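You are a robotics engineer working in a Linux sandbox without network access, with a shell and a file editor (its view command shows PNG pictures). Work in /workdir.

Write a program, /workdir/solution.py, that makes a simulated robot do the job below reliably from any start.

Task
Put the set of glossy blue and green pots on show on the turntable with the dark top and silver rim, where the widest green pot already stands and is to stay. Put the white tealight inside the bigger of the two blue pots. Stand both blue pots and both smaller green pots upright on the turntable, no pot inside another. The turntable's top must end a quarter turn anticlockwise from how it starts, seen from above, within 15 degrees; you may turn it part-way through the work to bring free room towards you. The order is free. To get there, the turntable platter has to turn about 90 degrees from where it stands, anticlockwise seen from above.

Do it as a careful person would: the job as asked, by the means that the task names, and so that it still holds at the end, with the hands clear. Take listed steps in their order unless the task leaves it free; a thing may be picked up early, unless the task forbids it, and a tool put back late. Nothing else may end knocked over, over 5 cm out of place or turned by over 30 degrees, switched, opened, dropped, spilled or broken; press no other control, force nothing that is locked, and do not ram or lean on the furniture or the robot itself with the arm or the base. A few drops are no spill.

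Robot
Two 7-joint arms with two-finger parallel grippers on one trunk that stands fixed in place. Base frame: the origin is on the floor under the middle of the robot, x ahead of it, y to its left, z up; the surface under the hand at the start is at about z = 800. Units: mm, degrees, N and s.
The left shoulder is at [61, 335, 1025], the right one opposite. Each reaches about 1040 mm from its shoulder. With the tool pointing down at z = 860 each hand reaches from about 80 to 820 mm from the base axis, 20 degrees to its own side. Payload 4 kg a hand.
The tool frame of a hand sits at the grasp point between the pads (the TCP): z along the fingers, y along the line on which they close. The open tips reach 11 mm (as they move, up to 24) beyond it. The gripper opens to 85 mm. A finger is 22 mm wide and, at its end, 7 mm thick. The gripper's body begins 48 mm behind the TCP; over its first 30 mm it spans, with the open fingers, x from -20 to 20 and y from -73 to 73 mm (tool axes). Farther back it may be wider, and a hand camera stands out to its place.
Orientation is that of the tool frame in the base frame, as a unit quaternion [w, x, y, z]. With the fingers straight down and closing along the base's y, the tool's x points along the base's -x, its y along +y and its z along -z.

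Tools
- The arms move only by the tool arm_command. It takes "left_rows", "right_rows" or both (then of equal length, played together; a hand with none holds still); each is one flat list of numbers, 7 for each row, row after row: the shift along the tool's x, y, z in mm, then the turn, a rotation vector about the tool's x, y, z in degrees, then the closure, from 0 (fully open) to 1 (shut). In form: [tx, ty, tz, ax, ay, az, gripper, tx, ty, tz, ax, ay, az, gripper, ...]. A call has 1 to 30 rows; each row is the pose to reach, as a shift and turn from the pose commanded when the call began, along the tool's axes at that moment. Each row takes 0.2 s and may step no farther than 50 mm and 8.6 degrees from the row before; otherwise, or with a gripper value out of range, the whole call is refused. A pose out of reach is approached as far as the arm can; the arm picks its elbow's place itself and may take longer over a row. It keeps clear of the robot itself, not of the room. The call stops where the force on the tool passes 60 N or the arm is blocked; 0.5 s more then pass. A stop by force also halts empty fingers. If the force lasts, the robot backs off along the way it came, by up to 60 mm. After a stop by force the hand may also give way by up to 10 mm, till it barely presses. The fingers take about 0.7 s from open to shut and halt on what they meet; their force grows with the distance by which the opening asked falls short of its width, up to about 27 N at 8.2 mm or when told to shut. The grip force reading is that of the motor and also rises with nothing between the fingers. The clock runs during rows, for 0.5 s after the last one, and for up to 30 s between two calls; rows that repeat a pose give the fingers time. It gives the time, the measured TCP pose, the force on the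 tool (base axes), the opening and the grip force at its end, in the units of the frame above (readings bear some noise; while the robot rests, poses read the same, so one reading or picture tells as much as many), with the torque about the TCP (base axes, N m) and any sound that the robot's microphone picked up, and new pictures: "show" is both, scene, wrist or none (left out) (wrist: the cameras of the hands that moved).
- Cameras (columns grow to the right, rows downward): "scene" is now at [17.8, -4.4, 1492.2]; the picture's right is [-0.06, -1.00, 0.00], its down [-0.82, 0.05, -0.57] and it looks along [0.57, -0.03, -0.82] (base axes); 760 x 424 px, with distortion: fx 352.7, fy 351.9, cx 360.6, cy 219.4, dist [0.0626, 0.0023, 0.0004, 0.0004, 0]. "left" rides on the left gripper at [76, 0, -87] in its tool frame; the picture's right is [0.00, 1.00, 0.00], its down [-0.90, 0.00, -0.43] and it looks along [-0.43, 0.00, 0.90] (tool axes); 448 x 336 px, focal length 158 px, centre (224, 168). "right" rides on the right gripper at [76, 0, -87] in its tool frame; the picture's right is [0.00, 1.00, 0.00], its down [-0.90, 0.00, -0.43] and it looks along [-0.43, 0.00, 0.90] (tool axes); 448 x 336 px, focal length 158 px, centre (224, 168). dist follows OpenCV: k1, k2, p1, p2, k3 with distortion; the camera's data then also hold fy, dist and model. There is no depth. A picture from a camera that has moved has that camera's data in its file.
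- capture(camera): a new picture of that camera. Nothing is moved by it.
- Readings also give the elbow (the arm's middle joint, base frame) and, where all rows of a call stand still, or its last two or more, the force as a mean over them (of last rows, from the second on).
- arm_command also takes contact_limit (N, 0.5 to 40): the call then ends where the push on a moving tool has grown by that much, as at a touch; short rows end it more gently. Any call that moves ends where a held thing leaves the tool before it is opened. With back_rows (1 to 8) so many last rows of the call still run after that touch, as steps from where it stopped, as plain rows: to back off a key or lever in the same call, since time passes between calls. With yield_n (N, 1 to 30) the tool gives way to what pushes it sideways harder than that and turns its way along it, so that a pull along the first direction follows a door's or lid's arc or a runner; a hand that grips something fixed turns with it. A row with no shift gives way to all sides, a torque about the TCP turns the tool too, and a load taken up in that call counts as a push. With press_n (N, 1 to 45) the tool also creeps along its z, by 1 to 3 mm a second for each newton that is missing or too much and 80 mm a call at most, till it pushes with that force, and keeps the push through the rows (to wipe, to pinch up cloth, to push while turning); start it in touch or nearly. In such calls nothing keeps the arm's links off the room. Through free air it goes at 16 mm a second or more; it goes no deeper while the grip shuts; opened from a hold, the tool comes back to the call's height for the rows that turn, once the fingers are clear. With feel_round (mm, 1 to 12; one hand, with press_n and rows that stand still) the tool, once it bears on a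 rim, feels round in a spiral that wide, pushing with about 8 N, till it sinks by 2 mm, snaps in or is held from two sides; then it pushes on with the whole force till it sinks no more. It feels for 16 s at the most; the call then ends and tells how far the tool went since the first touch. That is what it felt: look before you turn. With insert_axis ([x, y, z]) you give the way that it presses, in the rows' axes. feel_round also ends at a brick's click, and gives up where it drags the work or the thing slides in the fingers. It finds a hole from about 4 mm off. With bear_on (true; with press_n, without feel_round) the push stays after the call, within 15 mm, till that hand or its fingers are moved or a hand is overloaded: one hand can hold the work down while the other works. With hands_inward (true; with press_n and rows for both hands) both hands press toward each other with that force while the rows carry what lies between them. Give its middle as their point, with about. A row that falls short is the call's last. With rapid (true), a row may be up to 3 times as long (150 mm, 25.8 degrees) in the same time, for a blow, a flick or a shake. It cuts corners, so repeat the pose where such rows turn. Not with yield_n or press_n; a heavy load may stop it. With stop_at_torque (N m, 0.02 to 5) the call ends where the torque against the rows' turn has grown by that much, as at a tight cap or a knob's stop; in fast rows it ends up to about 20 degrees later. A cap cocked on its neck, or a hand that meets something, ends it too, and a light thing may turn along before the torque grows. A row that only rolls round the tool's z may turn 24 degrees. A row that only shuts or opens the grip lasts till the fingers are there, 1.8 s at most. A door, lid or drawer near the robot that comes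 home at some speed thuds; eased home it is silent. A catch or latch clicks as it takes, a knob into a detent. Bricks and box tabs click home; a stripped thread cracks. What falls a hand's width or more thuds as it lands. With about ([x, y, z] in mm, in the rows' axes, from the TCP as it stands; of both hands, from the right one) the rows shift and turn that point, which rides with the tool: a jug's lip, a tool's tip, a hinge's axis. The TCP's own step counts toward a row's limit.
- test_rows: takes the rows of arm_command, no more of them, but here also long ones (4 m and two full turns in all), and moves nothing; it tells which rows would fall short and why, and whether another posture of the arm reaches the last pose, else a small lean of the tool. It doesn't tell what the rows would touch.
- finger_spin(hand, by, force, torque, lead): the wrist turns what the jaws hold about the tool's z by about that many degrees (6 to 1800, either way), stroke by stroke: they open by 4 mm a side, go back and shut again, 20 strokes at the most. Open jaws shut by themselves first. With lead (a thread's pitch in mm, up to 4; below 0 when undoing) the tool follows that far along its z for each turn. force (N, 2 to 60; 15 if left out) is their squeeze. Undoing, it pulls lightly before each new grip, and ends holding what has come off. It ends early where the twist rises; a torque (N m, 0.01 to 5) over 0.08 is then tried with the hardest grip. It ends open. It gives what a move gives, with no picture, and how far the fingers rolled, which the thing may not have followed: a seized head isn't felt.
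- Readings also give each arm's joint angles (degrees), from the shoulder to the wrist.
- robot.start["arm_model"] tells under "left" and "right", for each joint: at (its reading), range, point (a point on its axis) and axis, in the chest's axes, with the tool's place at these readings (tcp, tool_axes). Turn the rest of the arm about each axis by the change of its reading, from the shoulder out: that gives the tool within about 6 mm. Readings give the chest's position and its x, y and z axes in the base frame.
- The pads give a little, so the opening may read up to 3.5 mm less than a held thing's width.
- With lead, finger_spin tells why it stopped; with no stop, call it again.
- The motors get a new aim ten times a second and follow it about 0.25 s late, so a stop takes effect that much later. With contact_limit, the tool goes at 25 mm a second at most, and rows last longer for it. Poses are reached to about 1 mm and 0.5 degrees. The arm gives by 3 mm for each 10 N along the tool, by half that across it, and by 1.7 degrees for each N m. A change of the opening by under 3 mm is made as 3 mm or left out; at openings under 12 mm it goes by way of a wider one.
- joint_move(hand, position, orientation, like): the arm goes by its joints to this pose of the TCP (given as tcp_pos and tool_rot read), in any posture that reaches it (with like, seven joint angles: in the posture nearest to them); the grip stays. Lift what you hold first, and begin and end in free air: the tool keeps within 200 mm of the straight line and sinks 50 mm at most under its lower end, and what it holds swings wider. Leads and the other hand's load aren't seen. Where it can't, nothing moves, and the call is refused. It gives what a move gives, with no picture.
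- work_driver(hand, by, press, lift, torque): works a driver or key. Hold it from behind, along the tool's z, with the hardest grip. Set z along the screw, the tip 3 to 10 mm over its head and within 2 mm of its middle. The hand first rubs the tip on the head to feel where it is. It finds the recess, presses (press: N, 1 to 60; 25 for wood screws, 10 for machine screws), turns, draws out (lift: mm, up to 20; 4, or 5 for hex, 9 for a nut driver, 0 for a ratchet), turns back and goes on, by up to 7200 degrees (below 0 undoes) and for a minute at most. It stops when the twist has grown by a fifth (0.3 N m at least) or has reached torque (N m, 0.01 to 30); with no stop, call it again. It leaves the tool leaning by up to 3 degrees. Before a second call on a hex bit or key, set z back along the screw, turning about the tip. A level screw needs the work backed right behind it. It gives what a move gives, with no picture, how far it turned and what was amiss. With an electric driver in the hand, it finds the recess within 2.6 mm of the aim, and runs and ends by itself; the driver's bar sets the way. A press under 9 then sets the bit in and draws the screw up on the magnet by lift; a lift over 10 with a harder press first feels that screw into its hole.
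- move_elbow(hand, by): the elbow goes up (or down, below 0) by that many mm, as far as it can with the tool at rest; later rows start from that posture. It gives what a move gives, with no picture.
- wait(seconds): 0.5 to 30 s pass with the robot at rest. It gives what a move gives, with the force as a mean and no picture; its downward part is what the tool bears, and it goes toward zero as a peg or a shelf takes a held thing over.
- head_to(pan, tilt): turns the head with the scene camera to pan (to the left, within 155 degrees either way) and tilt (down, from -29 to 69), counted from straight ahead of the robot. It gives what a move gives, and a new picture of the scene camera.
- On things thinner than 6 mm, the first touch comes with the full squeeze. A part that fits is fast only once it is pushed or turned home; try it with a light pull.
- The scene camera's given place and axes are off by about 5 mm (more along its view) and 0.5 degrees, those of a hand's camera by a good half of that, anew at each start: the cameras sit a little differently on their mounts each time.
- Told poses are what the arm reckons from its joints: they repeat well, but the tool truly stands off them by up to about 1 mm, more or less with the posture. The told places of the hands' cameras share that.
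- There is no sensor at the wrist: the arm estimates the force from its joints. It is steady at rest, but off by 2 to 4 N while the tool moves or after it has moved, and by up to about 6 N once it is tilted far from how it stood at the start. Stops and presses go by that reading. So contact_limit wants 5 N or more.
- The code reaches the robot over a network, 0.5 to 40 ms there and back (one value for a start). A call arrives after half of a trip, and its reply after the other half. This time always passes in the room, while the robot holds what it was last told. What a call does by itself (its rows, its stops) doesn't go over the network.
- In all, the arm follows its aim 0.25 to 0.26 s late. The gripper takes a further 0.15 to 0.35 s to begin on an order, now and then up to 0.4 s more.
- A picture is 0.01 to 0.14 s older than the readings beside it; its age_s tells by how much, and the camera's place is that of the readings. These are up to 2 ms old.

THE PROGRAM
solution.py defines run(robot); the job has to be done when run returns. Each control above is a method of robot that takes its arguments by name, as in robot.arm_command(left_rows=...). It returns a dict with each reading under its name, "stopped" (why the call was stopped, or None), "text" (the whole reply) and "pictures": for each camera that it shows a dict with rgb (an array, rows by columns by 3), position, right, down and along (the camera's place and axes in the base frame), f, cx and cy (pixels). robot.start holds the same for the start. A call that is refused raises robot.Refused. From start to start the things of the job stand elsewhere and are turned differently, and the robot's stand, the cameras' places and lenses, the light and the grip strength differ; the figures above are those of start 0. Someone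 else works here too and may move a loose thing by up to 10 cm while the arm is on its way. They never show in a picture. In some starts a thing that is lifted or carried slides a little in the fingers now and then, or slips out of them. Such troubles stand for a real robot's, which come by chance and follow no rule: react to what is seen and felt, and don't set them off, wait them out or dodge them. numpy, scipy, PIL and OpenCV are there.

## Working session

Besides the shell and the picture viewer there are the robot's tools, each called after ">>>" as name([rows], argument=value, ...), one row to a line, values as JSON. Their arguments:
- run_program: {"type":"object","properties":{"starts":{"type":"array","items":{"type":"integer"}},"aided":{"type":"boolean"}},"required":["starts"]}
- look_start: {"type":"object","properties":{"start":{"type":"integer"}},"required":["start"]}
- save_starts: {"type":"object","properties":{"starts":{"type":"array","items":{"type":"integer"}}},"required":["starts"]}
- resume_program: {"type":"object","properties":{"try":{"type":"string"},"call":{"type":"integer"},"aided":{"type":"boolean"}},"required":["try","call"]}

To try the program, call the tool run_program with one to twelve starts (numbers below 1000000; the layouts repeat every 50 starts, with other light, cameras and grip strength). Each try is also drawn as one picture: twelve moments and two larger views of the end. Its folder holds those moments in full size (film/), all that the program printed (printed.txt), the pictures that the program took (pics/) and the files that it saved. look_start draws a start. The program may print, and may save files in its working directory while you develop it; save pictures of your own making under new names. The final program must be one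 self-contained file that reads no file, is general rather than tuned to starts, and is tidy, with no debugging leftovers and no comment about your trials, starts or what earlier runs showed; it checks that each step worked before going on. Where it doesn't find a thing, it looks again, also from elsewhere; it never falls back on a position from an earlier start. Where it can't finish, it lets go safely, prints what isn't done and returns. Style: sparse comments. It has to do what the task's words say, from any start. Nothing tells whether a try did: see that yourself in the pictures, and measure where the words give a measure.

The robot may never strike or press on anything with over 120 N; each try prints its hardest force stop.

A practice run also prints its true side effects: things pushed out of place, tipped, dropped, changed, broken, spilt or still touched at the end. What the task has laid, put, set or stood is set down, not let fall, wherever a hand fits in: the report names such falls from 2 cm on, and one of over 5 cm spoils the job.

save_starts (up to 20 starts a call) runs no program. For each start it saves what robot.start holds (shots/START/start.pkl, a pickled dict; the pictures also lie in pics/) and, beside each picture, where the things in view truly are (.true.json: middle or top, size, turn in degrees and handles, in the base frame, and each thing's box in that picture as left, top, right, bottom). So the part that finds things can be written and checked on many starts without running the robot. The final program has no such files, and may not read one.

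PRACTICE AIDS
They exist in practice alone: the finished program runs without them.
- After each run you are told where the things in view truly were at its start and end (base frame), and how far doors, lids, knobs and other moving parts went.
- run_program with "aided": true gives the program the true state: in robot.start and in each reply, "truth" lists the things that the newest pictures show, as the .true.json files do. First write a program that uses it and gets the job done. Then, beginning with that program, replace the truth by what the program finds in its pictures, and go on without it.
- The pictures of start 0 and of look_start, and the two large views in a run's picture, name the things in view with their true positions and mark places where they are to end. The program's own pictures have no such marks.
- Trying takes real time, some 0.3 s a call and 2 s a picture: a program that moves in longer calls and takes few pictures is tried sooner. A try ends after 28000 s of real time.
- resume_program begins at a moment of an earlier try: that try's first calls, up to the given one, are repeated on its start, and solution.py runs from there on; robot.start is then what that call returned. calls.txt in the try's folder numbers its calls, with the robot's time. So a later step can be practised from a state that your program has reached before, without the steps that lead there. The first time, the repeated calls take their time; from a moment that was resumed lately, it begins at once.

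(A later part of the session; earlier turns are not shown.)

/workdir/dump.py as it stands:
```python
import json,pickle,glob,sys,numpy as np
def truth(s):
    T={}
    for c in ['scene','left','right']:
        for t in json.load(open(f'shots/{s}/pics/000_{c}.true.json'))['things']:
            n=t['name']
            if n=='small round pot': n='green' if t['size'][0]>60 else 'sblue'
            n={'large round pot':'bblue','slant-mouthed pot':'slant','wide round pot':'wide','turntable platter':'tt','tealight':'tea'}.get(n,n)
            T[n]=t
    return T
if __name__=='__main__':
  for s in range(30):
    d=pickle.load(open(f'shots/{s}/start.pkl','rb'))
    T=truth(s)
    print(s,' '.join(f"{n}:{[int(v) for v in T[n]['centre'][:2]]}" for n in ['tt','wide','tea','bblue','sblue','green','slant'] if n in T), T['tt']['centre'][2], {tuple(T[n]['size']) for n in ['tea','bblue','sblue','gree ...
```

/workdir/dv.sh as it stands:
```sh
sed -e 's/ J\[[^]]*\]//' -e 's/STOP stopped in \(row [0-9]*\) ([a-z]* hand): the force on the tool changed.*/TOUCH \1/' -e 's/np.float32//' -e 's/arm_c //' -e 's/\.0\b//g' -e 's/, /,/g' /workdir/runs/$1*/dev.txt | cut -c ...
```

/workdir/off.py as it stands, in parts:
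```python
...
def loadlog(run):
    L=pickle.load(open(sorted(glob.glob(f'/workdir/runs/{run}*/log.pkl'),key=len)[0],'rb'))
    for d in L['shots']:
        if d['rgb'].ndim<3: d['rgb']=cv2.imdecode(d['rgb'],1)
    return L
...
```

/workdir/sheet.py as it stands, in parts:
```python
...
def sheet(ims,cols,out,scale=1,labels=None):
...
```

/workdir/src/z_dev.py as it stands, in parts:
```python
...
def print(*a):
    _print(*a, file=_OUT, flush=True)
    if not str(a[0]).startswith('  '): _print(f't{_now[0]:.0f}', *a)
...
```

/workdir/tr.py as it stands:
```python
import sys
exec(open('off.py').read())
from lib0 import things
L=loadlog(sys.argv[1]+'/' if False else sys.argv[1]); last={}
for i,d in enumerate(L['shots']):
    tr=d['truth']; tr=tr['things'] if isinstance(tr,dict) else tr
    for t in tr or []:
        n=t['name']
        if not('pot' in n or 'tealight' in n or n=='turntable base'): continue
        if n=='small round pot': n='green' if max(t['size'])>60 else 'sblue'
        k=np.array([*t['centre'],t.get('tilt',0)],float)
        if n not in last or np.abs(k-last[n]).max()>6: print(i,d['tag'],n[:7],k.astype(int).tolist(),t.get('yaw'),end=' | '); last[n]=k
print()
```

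```bash
cd /workdir; for s in 8 9 10; do echo == $s; python3 tr.py 016_start$s | tr '|' '\n' | awk '{printf "%s |", $0} END {print ""}' | sed 's/#[0-9]* //g; s/, /,/g; s/\.0 //g'; done; ./dv.sh 016_start10 170 | grep -B3 -A22 "tipping on purpose big" | grep -v plans | head -60
```

```text
== 8
0 tealigh [408,-528,808,0] 146 | 0 large r [293,-494,827,0] -105 | 0 green [267,-73,821,0] 47 | 0 sblue [247,96,821,0] -8 | 0 slant-m [441,-161,818,0] -120 | 3 wide ro [903,-17,952,0] -98 | 3 turntab [830,-50,851,0] -90 | 7 sblue [530,199,821,0] 116 | 11 green [421,331,821,0] 62 | 15 slant-m [356,76,811,158] 149 | 19 tealigh [236,-500,887,0] 148 | 20 tealigh [294,-499,875,0] 64 | 21 tealigh [301,-490,813,0] 63 | 21 large r [301,-492,827,0] -105 | 25 tealigh [431,-245,813,0] 106 | 25 large r [431,-244,827,0] -61 | 29 tealigh [617,-23,1000,0] 127 | 29 large r [617,-22,1015,0] -40 | 30 tealigh [836,-136,938,0] 127 | 30 large r [837,-134,952,0] -40 | 33 pottery [679,660,883,0] -90 | 35 green [620,-97,1008,0] 32 | 36 green [756,-90,946,0] 32 | 38 tealigh [916,-43,938,0] -143 | 38 large r [914,-42,952,0] 50 | 38 green [871,-124,946,0] 123 | 38 wide ro [796,22,952,0] -7 | 42 sblue [664,-183,1007,0] 102 | 43 sblue [787,-123,946,0] 101 | 51 slant-m [386,-160,818,0] -63 | 55 slant-m [621,-90,1005,0] 4 | 56 slant-m [744,-53,943,0] 4 |  |
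== 9
0 tealigh [282,-505,808,0] 147 | 0 large r [237,-311,827,0] -158 | 0 green [394,154,821,0] -137 | 0 sblue [270,279,821,0] 22 | 0 slant-m [314,-205,818,0] 24 | 3 wide ro [903,33,952,0] -98 | 3 turntab [830,0,851,0] -90 | 7 sblue [546,-96,821,0] 17 | 8 green [412,84,821,0] -141 | 12 slant-m [377,368,818,0] 53 | 16 tealigh [379,-161,808,0] 136 | 31 tealigh [221,-255,888,1] 145 | 32 tealigh [234,-314,876,0] 79 | 33 tealigh [238,-312,813,0] 74 | 37 tealigh [373,-95,808,0] -107 | 51 tealigh [232,-255,887,0] -109 | 52 tealigh [232,-317,876,0] -161 | 53 tealigh [239,-315,813,0] -157 | 57 tealigh [758,-205,995,6] 147 | 57 large r [759,-204,1009,6] 143 | 58 tealigh [835,-89,938,0] 149 | 58 large r [834,-87,952,0] 145 | 63 green [620,-39,1007,0] -165 | 64 green [756,-42,946,0] -166 | 66 tealigh [919,5,938,0] -121 | 66 large r [917,4,952,0] -125 | 66 green [872,-74,946,0] -76 | 66 wide ro [795,72,952,0] -6 | 70 sblue [686,-160,1007,0] 3 | 71 sblue [788,-79,946,0] 3 | 76 slant-m [625,-52,1004,0] -10 | 77 slant-m [746,-3,943,0] -10 |  |
== 10
0 tealigh [364,-546,808,0] 11 | 0 large r [332,-349,827,0] 170 | 0 green [335,-48,821,0] 27 | 0 sblue [492,-47,821,0] 171 | 0 slant-m [315,-246,818,0] 169 | 3 wide ro [953,33,952,0] -98 | 3 turntab [880,0,851,0] -90 | 7 sblue [418,248,821,0] -51 | 11 green [470,-66,831,107] 64 | 15 slant-m [427,127,811,158] 100 | 19 tealigh [278,-388,887,0] 4 | 20 tealigh [327,-350,875,0] -11 | 21 tealigh [331,-349,813,0] -1 | 25 tealigh [467,-274,823,53] 55 | 25 large r [454,-282,827,0] -147 | 29 tealigh [681,31,1009,52] 54 | 29 large r [668,23,1013,0] -148 | 30 tealigh [899,-78,948,50] 54 | 30 large r [886,-86,952,0] -148 | 80 tealigh [958,16,948,49] 142 | 80 large r [966,4,952,0] -59 | 80 wide ro [850,74,952,0] -10 | 84 sblue [697,-114,1007,3] -87 | 85 sblue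 [834,-71,946,0] -87 | 93 slant-m [451,238,818,0] -166 | 97 slant-m [668,-36,1005,1] 168 | 98 slant-m [792,1,943,0] 169 |  |
  #101 shot 21 right
  #102 r t189 p[267.5,-372.4,1085.4] w84.7 el1420 F[0.7,0.6,-2.1]  
   locate big blue pot ([332.3,-347.6,800],0.91,169,'err',[0.3,1.4],170,'up',0.09)
tipping on purpose big blue pot
  #103 joint r t195 p[322.5,-426.2,1084.9] w84.7 el1385 F[1.2,0,-0.5]  
   route right ['big blue pot'] room [37.9] [[332,-350,828,83,58,0],[413,-220,840,132,-47,0]]
  #105 r t197 p[322.8,-426,874.8] w84.7 el1274 F[0.1,-0.3,-1.9]  
  #106 shot 22 right
   locate big blue pot ([332.1,-346,800],0.91,173,'err',[0.1,3],170,'up',0.88)
  #107 r t198 p[326.4,-394.4,857.1] w84.7 el1267 F[0.9,-1.3,-1.2]  
  #108 shot 23 right
   locate big blue pot ([332.1,-346.1,800],0.82,173,'err',[0.1,2.9],170,'up',0.58)
  #109 r t201 p[331.9,-349.6,828.5] w84.7 el1240 F[-0.5,-0.2,-2.4]  
  #110 shot 24 right
   locate big blue pot ([332.2,-346.6,800],0.91,171,'err',[0.2,2.4],170,'up',0.24)
  #111 r t203 p[331.8,-350,828.7] w71.5 el1240 F[-0.3,-0.7,0.6]  
  #112 r t205 p[331.4,-349.3,1027.5] w71.5 el1379 F[-0.4,-2.5,-5.1]  
  #113 r t210 p[413.6,-219.2,919.1] w71.5 el1380 F[-2.9,0.5,-2.1]  
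  #114 r t213 p[413.2,-218.8,859.5] w71.5 el1342 F[-2.6,1.7,-2.1]  
  #115 r t217 p[413.4,-219.8,840.5] w71.5 el1326 F[-2,2.7,-0.9] TOUCH row 14
  #116 r t218 p[413.4,-219.8,840.5] w85.2 el1326 F[-1.8,2.7,-1.1]  
  #117 r t219 p[380.9,-184.7,885.4] w85.2 el1352 F[-1.9,0.2,-3.5]  
  #118 r t220 p[381.2,-184.9,884.9] w85.2 el1352 F[-2,0.1,-3.7]  
  #119 r t222 p[381.1,-184.7,1085.8] w85.2 el1431 F[-2.4,0.8,-2.4]  
```

```bash
cd /workdir; grep -i "sound\|heard\|crack" runs/016_start10/dev.txt | cut -c1-200 | head; ls runs/016_start10; python3 - <<'EOF'
exec(open('off.py').read())
L=loadlog('016_start10')
print(set(k for c in L['calls'] for k in c[3]))
S=L['shots']
ims=[S[i]['rgb'] for i in (11,25,31,29)]
L=loadlog('016_start9'); S=L['shots']; ims+=[S[i]['rgb'] for i in (17,18,19,20,21)]
sheet(ims,3,'v/s.png')
EOF
./dv.sh 016_start9 150 | grep -B34 "could not be lined up" | grep -v "shot\|plans" | head -50;  ./dv.sh 016_start10 150 | grep "locate middle" | head
```

```text
calls.txt
dev.txt
film
film.png
log.pkl
pics
printed.txt
solution.py
{'taken', 'left_force', 'right_gripper_width', 'left_mean force', 'right_grasp_force', 'stopped in row 14 (right hand)', 'left_grasp_force', 'left_tool_rot', 'stopped in row 13 (left hand)', 'stopped in row 16 (left hand)', 'left_tcp_pos', 'time_s', 'right_moment', 'every row is in reach', "right joints allow a turn about the tool's z of", 'left_moment', 'right_tool_rot', 'right_mean force', 'stopped', 'left_gripper_width', "left joints allow a turn about the tool's z of", 'right_force', 'head pan, tilt', 'chest position', 'right_elbow', 'truth', 'left_joint angles', 'stopped in row 16 (right hand)', 'chest axes', 'right_tcp_pos', 'right_joint angles', 'left_elbow'}
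  #75 l t160 p[376.9,-154.5,906.7] w37.2 el1325 F[3.2,1.2,-1]  
  #76 l t164 p[378,-155.1,847.3] w37.2 el1298 F[2.4,2.5,-0.2]  
  #77 l t167 p[379.2,-154.6,827.6] w37.2 el1286 F[2.8,3.1,0.1] TOUCH row 15
  #78 l t168 p[378.3,-154.7,827.2] w52.5 el1285 F[4.8,2.4,-0.2]  
  #79 l t170 p[380.6,-112,877.9] w52.5 el1313 F[2.3,1.7,-2.3]  
  #80 l t171 p[380.8,-112.7,877.3] w85.2 el1314 F[4.3,1.2,-0.2]  
   locate tealight ([378.1,-162.3,800],0.75,None,'err',[-0.9,-1.3],136,'up',False)
  #82 l t173 p[378.8,-112.1,1085.5] w85.2 el1377 F[2.3,2,-1.4]  
  #83 joint l t177 p[356.6,-128.7,1084.8] w85.2 el1364 F[0.7,0.3,-2.1]  
   route left ['tealight','big blue pot'] room [30.6] [[378,-162,831,-98,0,0],[241,-318,910,-100,0,0]]
  #85 l t179 p[377.7,-162.8,910.3] w85.2 el1314 F[-1.2,0.7,-0.6]  
   locate tealight ([377.1,-163.3,800],0.69,None,'err',[-1.9,-2.3],136,'up',False)
   locate tealight ([377.1,-163.3,800],0.69,None,'err',[-1.9,-2.3],136,'up',False)
  #87 l t180 p[376.9,-162.9,886.1] w85.2 el1306 F[0.3,-0.1,1]  
   locate tealight ([383.1,-159.3,800],0.72,None,'err',[4.1,1.7],136,'up',False)
  #89 l t180 p[382.5,-159.3,885.5] w85.2 el1307 F[-0.8,0.6,-0.9]  
   locate tealight ([378.1,-162.3,800],0.74,None,'err',[-0.9,-1.3],136,'up',False)
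  #91 l t181 p[378.5,-162.5,886] w85.2 el1304 F[0.3,1,-1]  
   locate tealight ([383.1,-159.3,800],0.72,None,'err',[4.1,1.7],136,'up',False)
  #93 l t182 p[383.6,-159.1,886.4] w85.2 el1306 F[-0.1,0.3,0.2]  
   locate tealight ([377.1,-162.3,800],0.72,None,'err',[-1.9,-1.3],136,'up',False)
  #95 l t183 p[377.2,-162.5,886.3] w85.2 el1306 F[1.5,0.2,-0.3]  
   locate tealight ([383.1,-160.3,800],0.71,None,'err',[4.1,0.7],136,'up',False)
  #97 l t184 p[383.5,-159.7,886] w85.2 el1305 F[-0.2,0.3,-0.3]  
Looking again: the tealight could not be lined up.
   locate middle green pot ([333.3,-46.6,800],0.92,None,'err',[-1.7,1.4],27,'up',0.2)
   locate middle green pot ([333.8,-46.7,800],0.92,None,'err',[-1.2,1.3],27,'up',0.28)
   locate middle green pot ([334.6,-46.9,800],0.81,None,'err',[-0.4,1.1],27,'up',0.42)
   locate middle green pot ([467.5,-65.8,800],0.56,None,'err',[-2.5,0.2],64,'up',1.11)
   locate middle green pot ([470.2,-63.6,800],0.59,None,'err',[0.2,2.4],64,'up',1.04)
   locate middle green pot None
   locate middle green pot ([469.8,-65.4,800],0.57,None,'err',[-0.2,0.6],64,'up',1.02)
   locate middle green pot None
   locate middle green pot ([469.1,-65.9,800],0.59,None,'err',[-0.9,0.1],64,'up',1.06)
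   locate middle green pot None
```

View /workdir/v/s.png

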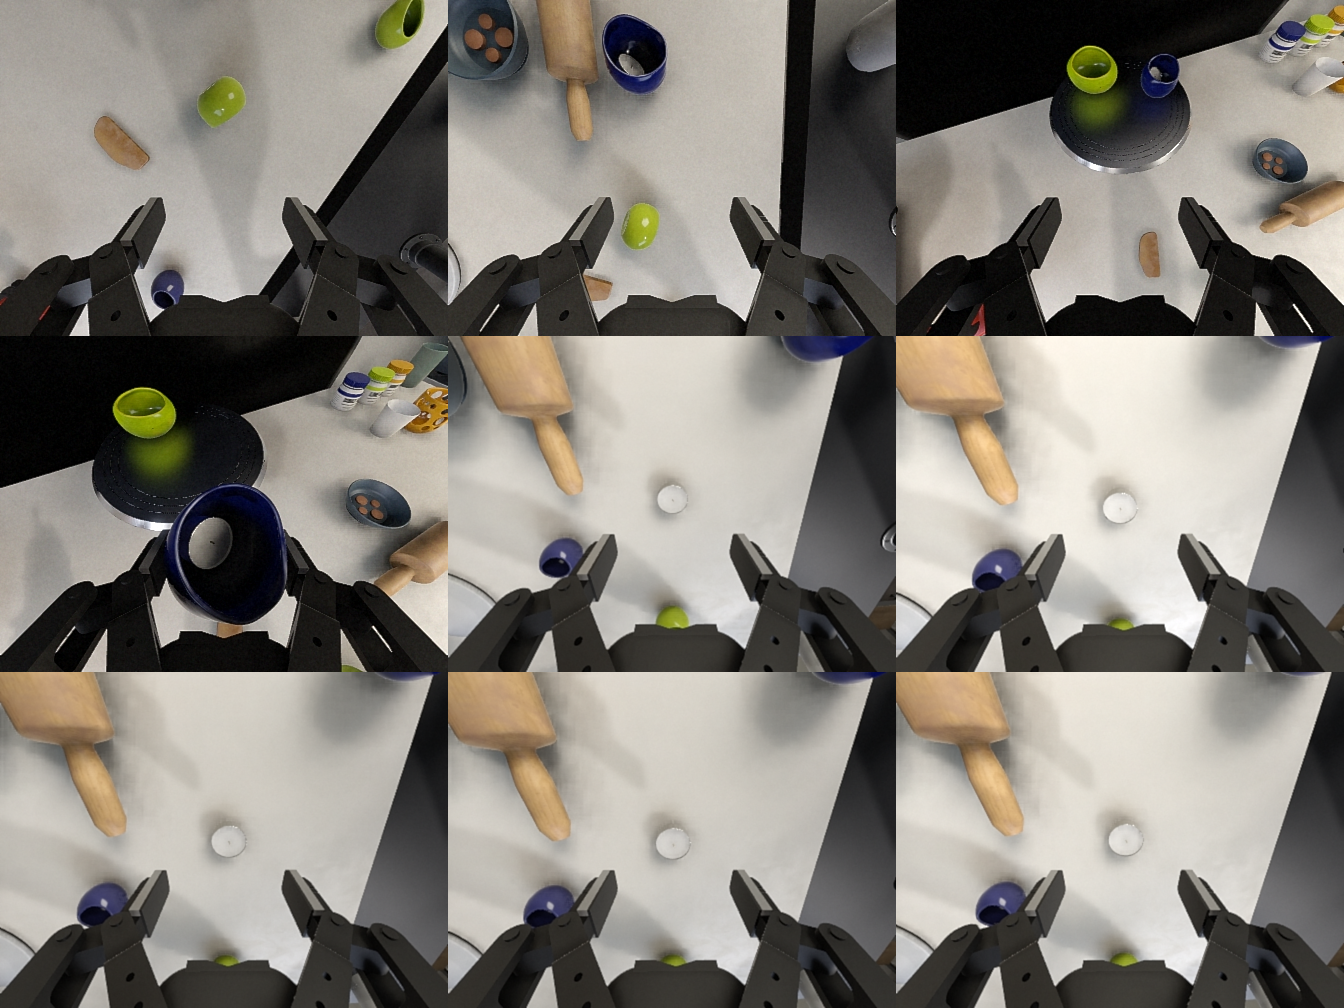

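```bash
cd /workdir; wc -l src/*.py; cat src/a_base.py src/b_vision.py
```

```text
  250 src/a_base.py
  406 src/b_vision.py
  226 src/c_motion.py
  593 src/d_job.py
   13 src/y_tip.py
   77 src/z_dev.py
 1565 total
"""Puts the tealight into the big blue pot, stands the four pots on the turntable
and turns the turntable a quarter turn anticlockwise.

Units are mm and degrees. A pose is (x, y, z, heading, lean, roll): the fingers
lean from straight down towards the heading, with the hand camera on that side.
"""
import itertools
from collections import Counter, namedtuple
from contextlib import suppress
from functools import partial

import cv2
import numpy as np
from scipy import ndimage
from scipy.optimize import least_squares
from scipy.spatial.transform import Rotation

TABLE = 800.0
DECK = TABLE + 125.0
DECK_RADIUS = 144.5
DECK_THICKNESS = 11.0
RIM_DEPTH = 32.0
QUARTER = 90.0
UP = np.array([0.0, 0.0, 1.0])
RANDOM = np.random.default_rng(0)

Kind = namedtuple("Kind", "colour radius waist mouth height")
TEALIGHT, BIG, WIDE = "tealight", "big blue pot", "wide green pot"
KINDS = {
    TEALIGHT: Kind("white", 19.0, 13.0, 19.0, 17.0),
    BIG: Kind("blue", 37.5, 26.0, 32.0, 54.0),
    "small blue pot": Kind("blue", 27.0, 19.0, 18.5, 42.0),
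    "middle green pot": Kind("green", 31.0, 19.0, 24.5, 41.0),
    "small green pot": Kind("green", 25.0, 14.5, 16.5, 36.0),
    WIDE: Kind("green", 48.5, 30.0, 42.0, 54.0),
}
POTS = [name for name in KINDS if name not in (TEALIGHT, WIDE)]

# The big pot's mouth is oval and off its middle: Fourier series of its shape.
BIG_BELLY = (36.5, -0.6, 1.4, -1.2, -0.2)
BIG_RIM = (31.7, 4.2, 3.1, -1.3, -2.4, 0.1, -1.9)
BIG_RIM_HEIGHT = (51.3, -1.4, 1.0, 0.0, -0.6, 0.1, 0.4)
MOUTH_MIDDLE = np.array([5.0, 3.5])
MOUTH_AXIS = 120.0


class Setback(Exception):
    """A step did not work out."""


class Declined(Setback):
    """The robot refused a call; nothing has moved."""


# ---------------------------------------------------------------- geometry

def length(v):
    return np.linalg.norm(v, axis=-1)


def unit(v):
    return v / length(v)[..., None]


def square(half, step):
    return np.stack(np.meshgrid(*[np.arange(-half, half + step / 2, step)] * 2), -1).reshape(-1, 2)


def wrap(angle):
    return (angle + 180.0) % 360.0 - 180.0


def bearing(v):
    return np.degrees(np.arctan2(v[..., 1], v[..., 0]))


def towards(angle):
    a = np.radians(angle)
    return np.stack([np.cos(a), np.sin(a)], -1)


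def turned(points, angle):
    c, s = towards(angle)
    out = np.array(points, float)
    out[..., :2] = out[..., :2] @ np.array([[c, s], [-s, c]])
    return out


def at_height(xy, z):
    xy = np.asarray(xy, float)[..., :2]
    return np.concatenate([xy, np.zeros_like(xy[..., :1]) + np.asarray(z)[..., None]], -1)


def pose(position, heading, lean=0.0, roll=0.0):
    return np.stack(np.broadcast_arrays(*np.moveaxis(np.asarray(position, float), -1, 0), heading, lean, roll), -1)


def axes(poses):
    a, t, r = np.moveaxis(np.radians(poses[..., 3:]), -1, 0)
    x = np.stack([np.cos(t) * np.cos(a), np.cos(t) * np.sin(a), np.sin(t)], -1)
    y = np.stack([np.sin(a), -np.cos(a), np.zeros_like(a)], -1)
    z = np.stack([np.sin(t) * np.cos(a), np.sin(t) * np.sin(a), -np.cos(t)], -1)
    c, s = np.cos(r)[..., None], np.sin(r)[..., None]
    return np.stack([c * x + s * y, c * y - s * x, z], -1)


def shifted(start, by):
    out = np.array(start, float)
    out[..., :np.shape(by)[-1]] += by
    return out


def backed(start, distance):
    return shifted(start, -distance * axes(start)[..., 2])


def raised(start, z):
    return shifted(start, (z - start[..., 2])[..., None] * UP)


def fourier(terms, angles):
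    a = np.radians(angles)
    return terms[0] + sum(terms[2 * k - 1] * np.cos(k * a) + terms[2 * k] * np.sin(k * a)
                          for k in range(1, len(terms) // 2 + 1))


def pot_surface(name):
    """Rings of points from a pot's foot to its rim, in the pot's own frame."""
    kind, angles = KINDS[name], np.arange(0, 360, 7.5)
    belly, rim, top = kind.radius, kind.mouth, kind.height - 3.5
    if name == BIG:
        belly, rim, top = (fourier(t, angles) for t in (BIG_BELLY, BIG_RIM, BIG_RIM_HEIGHT))
    rings = [(belly * np.sqrt(1 - (t / 1.2) ** 2), kind.waist * (1 - t)) for t in np.linspace(1, 0, 7)]
    rings += [(belly + (rim - belly) * t ** 2.5, kind.waist + (top - kind.waist) * t)
              for t in np.linspace(0.2, 1, 5)]
    return np.array([at_height(towards(angles) * np.reshape(r, (-1, 1)), z) for r, z in rings])


def tip_reach(opening):
    """How far the fingertips stand out beyond the TCP."""
    return np.interp(opening, (0, 20, 38, 50, 60, 72, 85), (24, 23.5, 22, 20.3, 18.3, 15.3, 11))


def hand_parts(opening):
    """Convex pieces of the hand as (x from, x to, outline in y and z), fingers and palm first."""
    w, tip = opening / 2, tip_reach(opening)
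    finger = np.array([(w, tip), (w + 8, tip), (w + 14, tip - 38), (w, tip - 38)])
    knuckle = np.array([(w - 2, tip - 38), (w + 31, tip - 41), (66 + w / 6, -88), (13, -66)])

    def block(half, front, back):
        return np.array([(-half, front), (half, front), (half, back), (-half, back)])

    return [(-11, 11, finger), (-11, 11, finger * (-1, 1)),
            (-18, 18, knuckle), (-18, 18, knuckle * (-1, 1)),
            (-14, 14, block(28, -47, -90)),
            (-38, 38, block(38, -96, -200)), (-45, 45, block(45, -200, -330)),
            (-58, -25, block(23, -78, -120)),
            (58, 96, block(23, -78, -110)), (38, 83, block(48, -133, -162))]


def hand_points(opening):
    points = []
    for low, high, outline in hand_parts(opening):
        step = 14 if outline[0, 1] > -70 else 32
        for a, b in zip(outline, np.roll(outline, 1, 0)):
            edge = np.linspace(a, b, int(np.linalg.norm(b - a) / step) + 1, endpoint=False)
            points += [(x, y, z) for y, z in edge for x in np.linspace(low, high, int((high - low) / 32) + 2)]
    return np.array(points)


class Chain:
    """Kinematics of one arm, for many postures at once. Joint angles are in radians."""

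    def __init__(self, start, side):
        model = start["arm_model"][side]
        chest, origin = np.array(start["chest axes"], float), np.array(start["chest position"], float)
        self.zero = np.radians(model["at"])
        self.low, self.high = np.radians(model["range"]).T
        self.pivots = np.array(model["point"]) @ chest + origin
        self.hinges = unit(np.array(model["axis"]) @ chest)
        self.tcp = np.array(model["tcp"]) @ chest + origin
        self.tool = (np.array(model["tool_axes"]) @ chest).T
        self.shoulder = self.pivots[1]
        self.lengths = np.linalg.norm(np.diff([*self.pivots[1::2], self.tcp], axis=0), axis=1)

    def wrist(self, poses):
        return backed(poses, self.lengths[2])[..., :3]

    def forward(self, q):
        rot, shift = np.tile(np.eye(3), (len(q), 1, 1)), np.zeros((len(q), 3))
        pivots, hinges = [], []
        for j in range(7):
            pivots.append(rot @ self.pivots[j] + shift)
            hinges.append(rot @ self.hinges[j])
            k, d = np.cross(np.eye(3), self.hinges[j]), (q[:, j] - self.zero[j])[:, None, None]
            rot = rot @ (np.eye(3) + np.sin(d) * k + (1 - np.cos(d)) * (k @ k))
            shift = pivots[-1] - rot @ self.pivots[j]
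        return rot @ self.tcp + shift, rot @ self.tool, np.stack(pivots, 1), np.stack(hinges, 1)

    def follow(self, q, poses):
        """One least-motion step towards the poses, and the miss before it."""
        tcp, tool, pivots, hinges = self.forward(q)
        jac = np.concatenate([np.cross(hinges, tcp[:, None] - pivots) / 300, hinges], 2)
        twist = Rotation.from_matrix(axes(poses) @ tool.transpose(0, 2, 1)).as_rotvec()
        miss = np.concatenate([(poses[:, :3] - tcp) / 300, twist], 1)
        step = (jac @ np.linalg.solve(jac.transpose(0, 2, 1) @ jac + 5e-4 * np.eye(6), miss[..., None]))[..., 0]
        step *= np.minimum(1, 0.4 / (np.abs(step).max(1, keepdims=True) + 1e-9))
        return np.clip(q + step, self.low, self.high), 300 * np.linalg.norm(miss, axis=1)

    def posture(self, poses, swivel, wrist_sign):
        """Joint angles for the poses, the elbow swung by swivel from its highest place."""
        upper, fore, _ = self.lengths
        tool, wrist = axes(poses), self.wrist(poses)
        span = np.linalg.norm(wrist - self.shoulder, axis=1, keepdims=True)
        line = (wrist - self.shoulder) / span
        up = unit(UP - line * line[:, 2:])
        cos = np.clip((upper ** 2 + span ** 2 - fore ** 2) / (2 * upper * span), -1, 1)
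        out = towards(swivel)[:, :1] * up + towards(swivel)[:, 1:] * np.cross(line, up)
        elbow = self.shoulder + upper * (cos * line + np.sqrt(1 - cos ** 2) * out)
        links = [UP, unit(elbow - self.shoulder), unit(wrist - elbow), tool[..., 2]]

        def twist(j, column, wanted):
            _, now, _, hinges = self.forward(q)
            a, u = hinges[:, j], now[..., column]
            return np.arctan2((np.cross(u, wanted) * a).sum(1),
                              (u * wanted).sum(1) - (u * a).sum(1) * (wanted * a).sum(1))

        q = np.zeros((len(poses), 7))
        for k, sign in enumerate((1, 1, wrist_sign)):
            q[:, 2 * k + 1] = sign * np.pi / 2
            q[:, 2 * k] = twist(2 * k, 2, links[k + 1])
            q[:, 2 * k + 1] = sign * np.arccos(np.clip((links[k] * links[k + 1]).sum(1), -1, 1))
        q[:, 6] = twist(6, 0, tool[..., 0])
        back = np.abs(q[:, 2]) > np.radians(100)
        q[back, 0:3:2] -= np.pi * np.sign(q[back, 0:3:2])
        q[back, 1] *= -1
        for _ in range(5):
            q, miss = self.follow(q, poses)
        return q, miss

    def margin(self, q):
        """Degrees left to the nearest joint limit; a nearly straight elbow counts as one."""
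        room = np.degrees(np.minimum(q - self.low, self.high - q)).min(1)
        return np.minimum(room, np.degrees(q[:, 3]) - 15)

    def spine(self, q):
        """Points along the links, from the arm's foot to the TCP."""
        tcp, _, pivots, _ = self.forward(np.atleast_2d(q))
        knots = [pivots[:, 1] - 280 * UP, pivots[:, 1], pivots[:, 3], pivots[:, 5], tcp]
        return np.concatenate([np.linspace(a, b, 9, axis=1) for a, b in zip(knots, knots[1:])], 1)


# ------------------------------------------------------------------ vision

# Edges of the open hand's left half in its own camera (tool frame), table on their left.
HAND_EDGES = np.array([
    [(10.9, -48.3, 8.9), (10.5, -44.0, 8.8)],
    [(8.2, -41.8, 9.6), (-9.0, -42.6, 10.5)],
    [(-10.9, -42.8, 8.0), (-10.9, -43.0, -22.9)],
    [(10.8, -15.0, -47.9), (10.9, -9.5, -47.9)],
    [(11.7, -72.6, -55.2), (12.5, -73.5, -41.8)],
])
CAMERA_PLACE = np.array([76.1, 0.0, -86.0])
CAMERA_AXES = np.array([(0.0, 1.0, 0.0), (-0.9028, 0.0, -0.4301), (-0.4301, 0.0, 0.9028)]).T


class View:
    """A picture with its camera. Colours are scaled so that the table is about (1, 1, 1)."""

    def __init__(self, picture, position, camera_axes):
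        rgb = picture["rgb"].astype(np.float32)
        value = rgb.max(2)
        pale = (value - rgb.min(2) < 0.25 * value) & (value >= np.percentile(value, 75))
        self.rgb = rgb / np.maximum(np.median(rgb[pale], 0) if pale.any() else 190, 110).astype(np.float32)
        self.grey = self.rgb.mean(2)
        self.position, self.axes = np.array(position, float), camera_axes
        self.focal = np.array([picture["f"], picture.get("fy", picture["f"])])
        self.centre = np.array([picture["cx"], picture["cy"]]) - 0.5
        self.dist = np.array(picture.get("dist", np.zeros(5)), float)
        self.clear = np.ones(value.shape, np.float32)
        r, g, b = np.moveaxis(self.rgb, 2, 0)
        self.tint = {
            "green": np.clip(np.minimum(g - b, 6 * (g - r) + 0.8 * (g - b)) / (g + 0.12) / 0.55, 0, 1),
            "blue": np.clip(np.minimum(b - np.maximum(r, g), b + r - 2 * g) / (b + 0.12) / 0.27, 0, 1),
        }
        # On the glossy turntable a pot differs from its mirror image only by the strength of its colour.
        self.chroma = {"green": np.clip(2.5 * (g - b), 0, 2.25),
                       "blue": self.tint["blue"] * (0.3 + 3 * np.minimum(b, 0.5))}

    def project(self, points):
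        local = (points - self.position) @ self.axes
        xy = local[..., :2] / np.maximum(local[..., 2:], 1e-3)
        r2 = np.minimum((xy ** 2).sum(-1, keepdims=True), 9)
        return self.centre + self.focal * xy * (1 + r2 * (self.dist[0] + r2 * self.dist[1]))

    def rays(self, pixels):
        seen = (np.asarray(pixels, float) - self.centre) / self.focal
        xy = seen
        for _ in range(6):
            r2 = (xy ** 2).sum(-1, keepdims=True)
            xy = seen / (1 + r2 * (self.dist[0] + r2 * self.dist[1]))
        return unit(at_height(xy, 1.0) @ self.axes.T)

    def ground(self, pixels, z):
        rays = self.rays(pixels)
        return self.position + rays * (z - self.position[2]) / np.minimum(rays[..., 2:], -1e-3)

    def pixel_size(self, point):
        return (point - self.position) @ self.axes[:, 2] / self.focal[0]

    def hide_balls(self, centres, radii):
        rows, cols = self.clear.shape
        rays = self.rays(np.stack(np.meshgrid(np.arange(1.5, cols, 4), np.arange(1.5, rows, 4)), -1))
        offsets = centres - self.position
        reach = np.sqrt(np.maximum((offsets ** 2).sum(1) - np.square(radii), 1))
        free = (rays @ offsets.T < reach).all(2).astype(np.float32)
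        self.clear *= cv2.resize(free, (cols, rows), interpolation=cv2.INTER_NEAREST)

    def hide_hull(self, points):
        hull = cv2.convexHull(np.clip(self.project(points), -5000, 5000).round().astype(np.int32))
        cv2.fillConvexPoly(self.clear, hull, 0)
        cv2.polylines(self.clear, [hull], True, 0, 2)


def sample(image, pixels):
    return ndimage.map_coordinates(image, np.moveaxis(pixels[..., ::-1], -1, 0), order=1)


def find_edges(view, image, pixels, normals, span):
    """Where image falls most steeply along each normal: offset in pixels, fall, whether in sight."""
    steps = np.arange(-span - 1.25, span + 1.3, 0.25)
    track = pixels[:, None] + steps[:, None] * normals[:, None]
    profile = ndimage.uniform_filter1d(sample(image, track), 3, axis=1)
    falls = (profile[:, :-10] - profile[:, 10:]) * (sample(view.clear, track)[:, 10:] > 0.99)
    offsets = steps[5:-5]
    best = np.argmax(falls * np.exp(-0.4 * (offsets / span) ** 2), 1)
    fall = falls[np.arange(len(best)), best]
    near = np.abs(offsets - offsets[best, None]) < 2.1
    weight = np.maximum(falls - 0.6 * fall[:, None], 0) * near + 1e-9
    return (weight * offsets).sum(1) / weight.sum(1), fall, sample(view.clear, pixels + 1.5 * normals) > 0.99


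def mount_from(error):
    return CAMERA_PLACE + error[:3], Rotation.from_rotvec(error[3:], degrees=True).as_matrix() @ CAMERA_AXES


def calibrate(lens, brightest):
    """How a hand camera sits on its mount, from the open hand's outline against a bright ground."""
< truncated lines 357-390 >
...nd yaw is not None
    if name == BIG and yaw is None:
        body = at_height(COMPASS * np.linalg.norm(surface[..., :2], axis=2).mean(1)[:, None, None],
                         surface[..., 2].mean(1)[:, None]).reshape(-1, 3)
    state = np.array([place[0], place[1], yaw or 0.0, 0.0])
    probes = np.diag([1.0, 1.0, 2.0, 0.0])[:3]
    stiffness = np.diag([0.02, 0.02, 0.02 if free_yaw else 1e6, 6.0])

    def pixels(view, points, s):
        return view.project(turned(points, s[2]) + (s[0], s[1], place[2]))

    for reach in (slack, 0.6 * slack, 5.0, 3.5, 3.0, 3.0):
        rows, misses, weights, hits = [], [], [], []
        for view in views:
            size = view.pixel_size(at_height(state, place[2] + KINDS[name].waist))
            if size < 0.1:
                continue
            outer = body[np.argmax(pixels(view, body, state) @ COMPASS.T, 0)]
            colours = view.chroma if place[2] == DECK else view.tint
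            parts = [(outer, COMPASS, colours[KINDS[name].colour], 0.3, 1.0)]
            if with_rim:
                loop = pixels(view, rim, state)
                normals = unit(np.roll(loop, 1, 0) - np.roll(loop, -1, 0))[:, ::-1] * (1, -1)
                normals *= np.sign(((loop - loop.mean(0)) * normals).sum())
                parts.append((rim, normals, -np.minimum(view.rgb[..., 0], 0.3), 0.05, 0.0))
            for points, normals, image, least, swell in parts:
                now = pixels(view, points, state)
                offset, fall, seen = find_edges(view, image, now + swell * state[3] * normals, normals,
                                                max(reach / size, 2.5))
                slopes = [((pixels(view, points, state + p) - now) * normals).sum(1) / p.sum() for p in probes]
                rows.append(np.column_stack(slopes + [np.full(len(now), swell)]))
                misses.append(offset)
                weights.append((seen & (fall > least)) / (1 + (offset * size / (0.4 * reach)) ** 2))
                closeness = np.exp(-0.5 * (offset / (0.7 + 1.2 / size)) ** 2)
                hits.append(((fall > least) * closeness)[seen])
        if not rows or sum(map(len, hits)) < 12:
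            return Fit(np.array(place, float), yaw, 0.0)
        rows, misses, weights = np.concatenate(rows), np.concatenate(misses), np.concatenate(weights)
        pull = rows.T @ (weights * misses) - stiffness[:, 3] * state[3]
        state += np.linalg.solve(rows.T @ (rows * weights[:, None]) + stiffness, pull)
    quality = np.concatenate(hits).mean() * np.exp(-0.5 * (max(abs(state[3]) * size - 2.5, 0) / 1.5) ** 2)
    return Fit(at_height(state, place[2]), None if yaw is None else wrap(state[2]), quality)


def fit_big_pot(view, place):
    """Place and yaw of the big blue pot; no yaw if its rim does not show."""
    rough = fit_pot([view], BIG, place, None)
    fits = [fit_pot([view], BIG, rough.place, yaw, True, 7.0) for yaw in range(0, 360, 24)]
    best = max(fits, key=lambda fit: fit.quality)
    return best if best.quality > 0.65 else rough


def pot_blobs(view, colour, z):
    """Place and radius of each round patch of that colour, taken to lie at height z."""
    patch = cv2.morphologyEx((view.tint[colour] > 0.6).astype(np.uint8), cv2.MORPH_CLOSE, np.ones((3, 3)))
    blobs = []
    for contour in cv2.findContours(patch, cv2.RETR_EXTERNAL, cv2.CHAIN_APPROX_NONE)[0]:
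        hull = cv2.convexHull(contour)[:, 0].astype(float)
        if len(hull) < 6 or cv2.contourArea(contour) < 25:
            continue
        rays = view.rays(hull + 0.5 * unit(hull - hull.mean(0) + 1e-6))
        middle = unit(rays.mean(0))
        side = unit(np.cross(middle, view.axes[:, 0]))
        across = np.array([side, np.cross(middle, side)])
        flat = (1000 * rays @ across.T / (rays @ middle)[:, None]).astype(np.float32)
        (u, v), outer = cv2.minEnclosingCircle(flat)
        radius = np.sqrt(cv2.contourArea(flat) / np.pi)
        ray = unit(middle + np.array([u, v]) @ across / 1000)
        if ray[2] > -0.25 or radius < 0.78 * outer:
            continue
        distance = (z - view.position[2]) / ray[2]
        if (sample(view.clear, hull + 2 * unit(hull - hull.mean(0) + 1e-6)) > 0.99).mean() > 0.85:
            blobs.append((view.position + distance * ray, radius * distance / 1000))
    return blobs


def find_pots(views, names, low, high):
    """Places of the named pots on that part of the table, told apart by colour and size."""
    places = {}
    for colour in ("blue", "green"):
        wanted = [name for name in names if KINDS[name].colour == colour]
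        groups = []
        for view in views:
            for place, radius in pot_blobs(view, colour, TABLE + 23):
                if 17 < radius < 46 and (place[:2] > low).all() and (place[:2] < high).all():
                    group = next((g for g in groups if np.linalg.norm(g[0][:2] - place[:2]) < 30), None)
                    if group is None:
                        groups.append(group := [])
                    group.append(np.r_[place[:2], radius])
        options = [[(0.0, None)] for _ in wanted]
        for name, option in zip(wanted, options):
            for k, group in enumerate(groups):
                misfit = abs(np.median(group, 0)[2] / apparent_radius(name) - 1)
                if misfit < 0.16:
                    option.append((1 + 0.1 * min(len(group), 3) - 4 * misfit, k))
        choices = [c for c in itertools.product(*options)
                   if len({k for _, k in c} - {None}) == sum(k is not None for _, k in c)]
        for name, (_, k) in zip(wanted, max(choices, key=lambda c: sum(s for s, _ in c))):
            if k is not None:
                places[name] = at_height(np.median(groups[k], 0), TABLE)
    return places


def apparent_radius(name):
    kind = KINDS[name]
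    return 0.72 * kind.radius + 0.2 * kind.height


def tealight_map(view, low, high, step, floor=TABLE):
    """For a grid of places: how much the view looks like the round top of a tealight there."""
    kind = KINDS[TEALIGHT]
    pad = int(34 / step)
    xs, ys = (np.arange(-pad, int((b - a) / step) + pad + 1) * step + a for a, b in zip(low, high))
    pixels = view.project(at_height(np.stack(np.meshgrid(xs, ys, indexing="ij"), -1), floor + kind.height))
    pixels = np.clip(pixels, -9, 2000).astype(np.float32)

    def flatten(image):
        return cv2.remap(image, pixels[..., 0], pixels[..., 1], cv2.INTER_LINEAR)

    offsets = np.stack(np.mgrid[-pad:pad + 1, -pad:pad + 1], -1) * step
    distance, angle = np.linalg.norm(offsets, axis=2), np.radians(bearing(offsets))

    def mean(image, kernel, norm=None):
        return cv2.filter2D(image, -1, (kernel / (kernel if norm is None else norm).sum()).astype(np.float32))

    grey, clear = flatten(view.grey), flatten(view.clear)
    spread = view.rgb.max(2) - view.rgb.min(2)
    pale = flatten(((spread < 0.2 * view.grey) & (view.grey > 0.3)).astype(np.float32))
    smooth = cv2.GaussianBlur(grey, (0, 0), 0.8)
    gx, gy = (g / step / np.maximum(smooth, 0.3) for g in np.gradient(smooth))
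    scale = gx ** 2 + gy ** 2 + 0.006 ** 2
    ring = np.exp(-0.5 * ((distance - kind.radius) / max(1.3, 0.75 * step)) ** 2)
    roundness = (mean(clear * (gx ** 2 - gy ** 2) / scale, ring * np.cos(2 * angle), ring)
                 + mean(clear * 2 * gx * gy / scale, ring * np.sin(2 * angle), ring))
    top, around = 1.0 * (distance < kind.radius - 4), 1.0 * (np.abs(distance - kind.radius - 7) < 4)
    brightness = mean(grey, top) / np.maximum(mean(grey * clear, around) / (mean(clear, around) + 1e-3), 0.05)
    score = (roundness * np.clip(5 * mean(pale, top) - 4, 0, 1) * np.clip(2.5 * mean(pale, around) - 0.5, 0, 1)
             * np.clip((brightness - 0.8) / 0.15, 0, 1))
    return score[pad:-pad, pad:-pad], (mean(clear, ring) > 0.8)[pad:-pad, pad:-pad]


def find_tealights(views, low, high):
    """Likely places of the tealight, best first, with their scores."""
    maps = [tealight_map(view, low, high, 2.0) for view in views]
    total = sum(ndimage.maximum_filter(score * seen, 9) for score, seen in maps)
    total = ndimage.uniform_filter(total / (0.7 + sum(seen for _, seen in maps)), 7)
    found = []
    for _ in range(4):
        i, j = np.unravel_index(np.argmax(total), total.shape)
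        found.append((at_height(np.array(low) + 2.0 * np.array([i, j]), TABLE), total[i, j]))
        total[max(i - 18, 0):i + 19, max(j - 18, 0):j + 19] = 0
    return found


def fit_tealight(view, place, slack):
    score, seen = tealight_map(view, place[:2] - slack, place[:2] + slack, 1.0, place[2])
    score = score * seen
    best = np.unravel_index(np.argmax(score), score.shape)
    return Fit(place + (best[0] - slack, best[1] - slack, 0), None, score[best])


def holds_tealight(view, place):
    """Whether a pale disc lies on the dark floor of the big pot; None if the floor is out of sight."""
    grid = square(16, 2.0)
    points = at_height(place[:2] + grid[np.linalg.norm(grid, axis=1) < 16], place[2] + 21)
    pixels = view.project(points)
    through = np.linalg.norm(view.ground(pixels, place[2] + 51)[:, :2] - place[:2], axis=1) < 23
    pixels = pixels[through & (sample(view.clear, pixels) > 0.99)]
    if len(pixels) < 40:
        return None
    red, blue = sample(view.rgb[..., 0], pixels), sample(view.rgb[..., 2], pixels)
    return bool(((red > 0.1) & (red > 0.6 * blue)).mean() > 0.5)


def find_deck(view):
    """Middle of the turntable: a dark disc whose near edge stands out against the table."""
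    grid = np.stack(np.meshgrid(np.arange(500, 1200, 5.0), np.arange(-450, 451, 5.0)), -1).reshape(-1, 1, 2)
    arc = towards(np.arange(95, 266, 10.0))
    dark = np.minimum(view.rgb[..., 2], 0.7)
    inside, outside = (sample(dark, view.project(at_height(grid + r * arc, z))) for r, z in
                       ((DECK_RADIUS - 7, DECK), (DECK_RADIUS + 7, DECK - DECK_THICKNESS)))
    score = (outside - inside).mean(1)
    return grid[np.argmax(score), 0]


def fit_deck(view, middle):
    """Fits the platter's two edges: its top is darker or bluer than its rim, and that than the table."""
    ring = towards(np.arange(0, 360, 4.0))
    near = ring[ring @ unit(view.position[:2] - middle) > 0.3]
    out = np.concatenate([ring, near])
    heights = np.repeat([DECK, DECK - RIM_DEPTH], [len(ring), len(near)])
    radii = DECK_RADIUS + np.reshape((-6, -2.5, 2.5, 6), (4, 1, 1, 1))
    shade = np.log(view.grey + 0.15) + 4 * (view.rgb[..., 0] - view.rgb[..., 2]) / (view.grey + 0.4)
    usable = view.clear * (np.maximum(*view.tint.values()) < 0.5)
    for slack, step in ((36, 2.0), (2.5, 0.5)):
        grid = middle + square(slack, step)[:, None]
        pixels = view.project(at_height(grid + radii * out, heights))
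        deep, inside, outside, beyond = sample(shade, pixels)
        rise = np.maximum(np.minimum(outside, beyond) - np.maximum(inside, deep), 0)
        score = (rise / (rise + 0.3) * (sample(usable, pixels[1:3]) > 0.99).all(0)).sum(1) / len(ring)
        middle = grid[np.argmax(score), 0]
    return middle, score.max()


def find_on_deck(view, name, middle, near, taken):
    """Searches the turntable's top for a pot, near a place or all over, but not where others stand."""
    kind = KINDS[name]
    centre, within = (middle, 135) if near is None else (near[:2], 25)
    grid = centre + square(within, 5.0)
    free = length(grid - middle) < DECK_RADIUS - 0.4 * kind.radius
    for other, place in taken.items():
        free &= length(grid - place[:2]) > kind.radius + KINDS[other].radius - 15
    grid, centre = at_height(grid[free], DECK), at_height(centre, DECK)
    if not len(grid):
        return Fit(centre, None, 0.0)
    body, image = pot_surface(name).reshape(-1, 3), view.chroma[kind.colour]
    pixels = view.project(body[np.argmax(view.project(body + centre) @ COMPASS.T, 0)] + grid[:, None])
    gap, clear = COMPASS * (1 + 3.5 / max(view.pixel_size(centre), 0.3)), sample(view.clear, pixels)
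    best = np.argmax((np.maximum(sample(image, pixels - gap) - sample(image, pixels + gap), 0) * clear).mean(1))
    fit = fit_big_pot(view, grid[best]) if name == BIG else fit_pot([view], name, grid[best], None, slack=8.0)
    return fit._replace(quality=fit.quality * min(clear[best].mean() / 0.55, 1))


def mouth_glaze(view, name, place):
    """How strong the glaze shows where the mouth should be, against the belly; None if out of sight."""
    kind = KINDS[name]
    disc = np.concatenate([r * kind.mouth * COMPASS for r in (0.25, 0.5)])
    mouth = view.project(at_height(place[:2] + disc, place[2] + kind.height - 4))
    body = view.project(pot_surface(name).reshape(-1, 3) + place)
    body = body.mean(0) + 0.9 * (body - body.mean(0))
    mouth, body = (p[sample(view.clear, p) > 0.99] for p in (mouth, body))
    if min(len(mouth), len(body)) < 50:
        return None
    glaze = view.rgb[..., 1 if kind.colour == "green" else 2] - view.rgb.min(2)
    return np.percentile(sample(glaze, mouth), 70) / max(np.percentile(sample(glaze, body), 75), 0.01)


# --------------------------------------------------------------- obstacles

CELL = 12.0
CELLS = np.array([100.0, -840.0, TABLE + CELL]) + CELL * np.moveaxis(np.indices((84, 141, 28)), 0, -1)
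Ring = namedtuple("Ring", "middle inner outer bottom top")


def ring_distance(ring):
    across = np.linalg.norm(CELLS[..., :1, :2] - ring.middle[:2], axis=-1)
    gaps = (np.maximum(across - ring.outer, ring.inner - across if ring.inner else -np.inf),
            np.maximum(CELLS[0, 0, :, 2] - ring.top, ring.bottom - CELLS[0, 0, :, 2]))
    return np.hypot(*(np.maximum(g, 0) for g in gaps)) + np.minimum(np.maximum(*gaps), 0)


def clutter_distance(views, front, back, known):
    """Distance to the other things on the table: what no view shows to be empty above bare table."""
    empty, filled = np.zeros(CELLS.shape[:3], bool), np.zeros(CELLS.shape[:3], int)
    for view in views:
        spread = view.rgb.max(2) - view.rgb.min(2)
        bare = cv2.erode(((spread < 0.17 * view.grey) & (view.grey > 0.42)).astype(np.float32), np.ones((2, 2)))
        pixels = view.project(CELLS)
        drop = (view.position[2] - TABLE) / np.maximum(view.position[2] - CELLS[..., 2], 1)
        foot = view.position[0] + (CELLS[..., 0] - view.position[0]) * drop
        seen, is_bare = sample(view.clear, pixels) > 0.99, sample(bare, pixels) > 0.5
        empty |= seen & is_bare
        filled += seen & ~is_bare & (foot > front) & (foot < back)
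    solid = (filled >= 2) & ~empty
    for ring in known:
        solid &= ring_distance(ring._replace(top=ring.top + 40)) > 25
    labels, _ = ndimage.label(solid, np.ones((3, 3, 3)))
    solid = np.isin(labels, labels[..., :2][solid[..., :2]])
    return np.minimum(ndimage.distance_transform_edt(~solid) * CELL, 200)


def distance_at(field, points):
    index = np.moveaxis((points - CELLS[0, 0, 0]) / CELL, -1, 0)
    above = np.maximum(points[..., 2] - CELLS[0, 0, -1, 2], 0)
    return ndimage.map_coordinates(field, index, order=1, mode="nearest") + above
```

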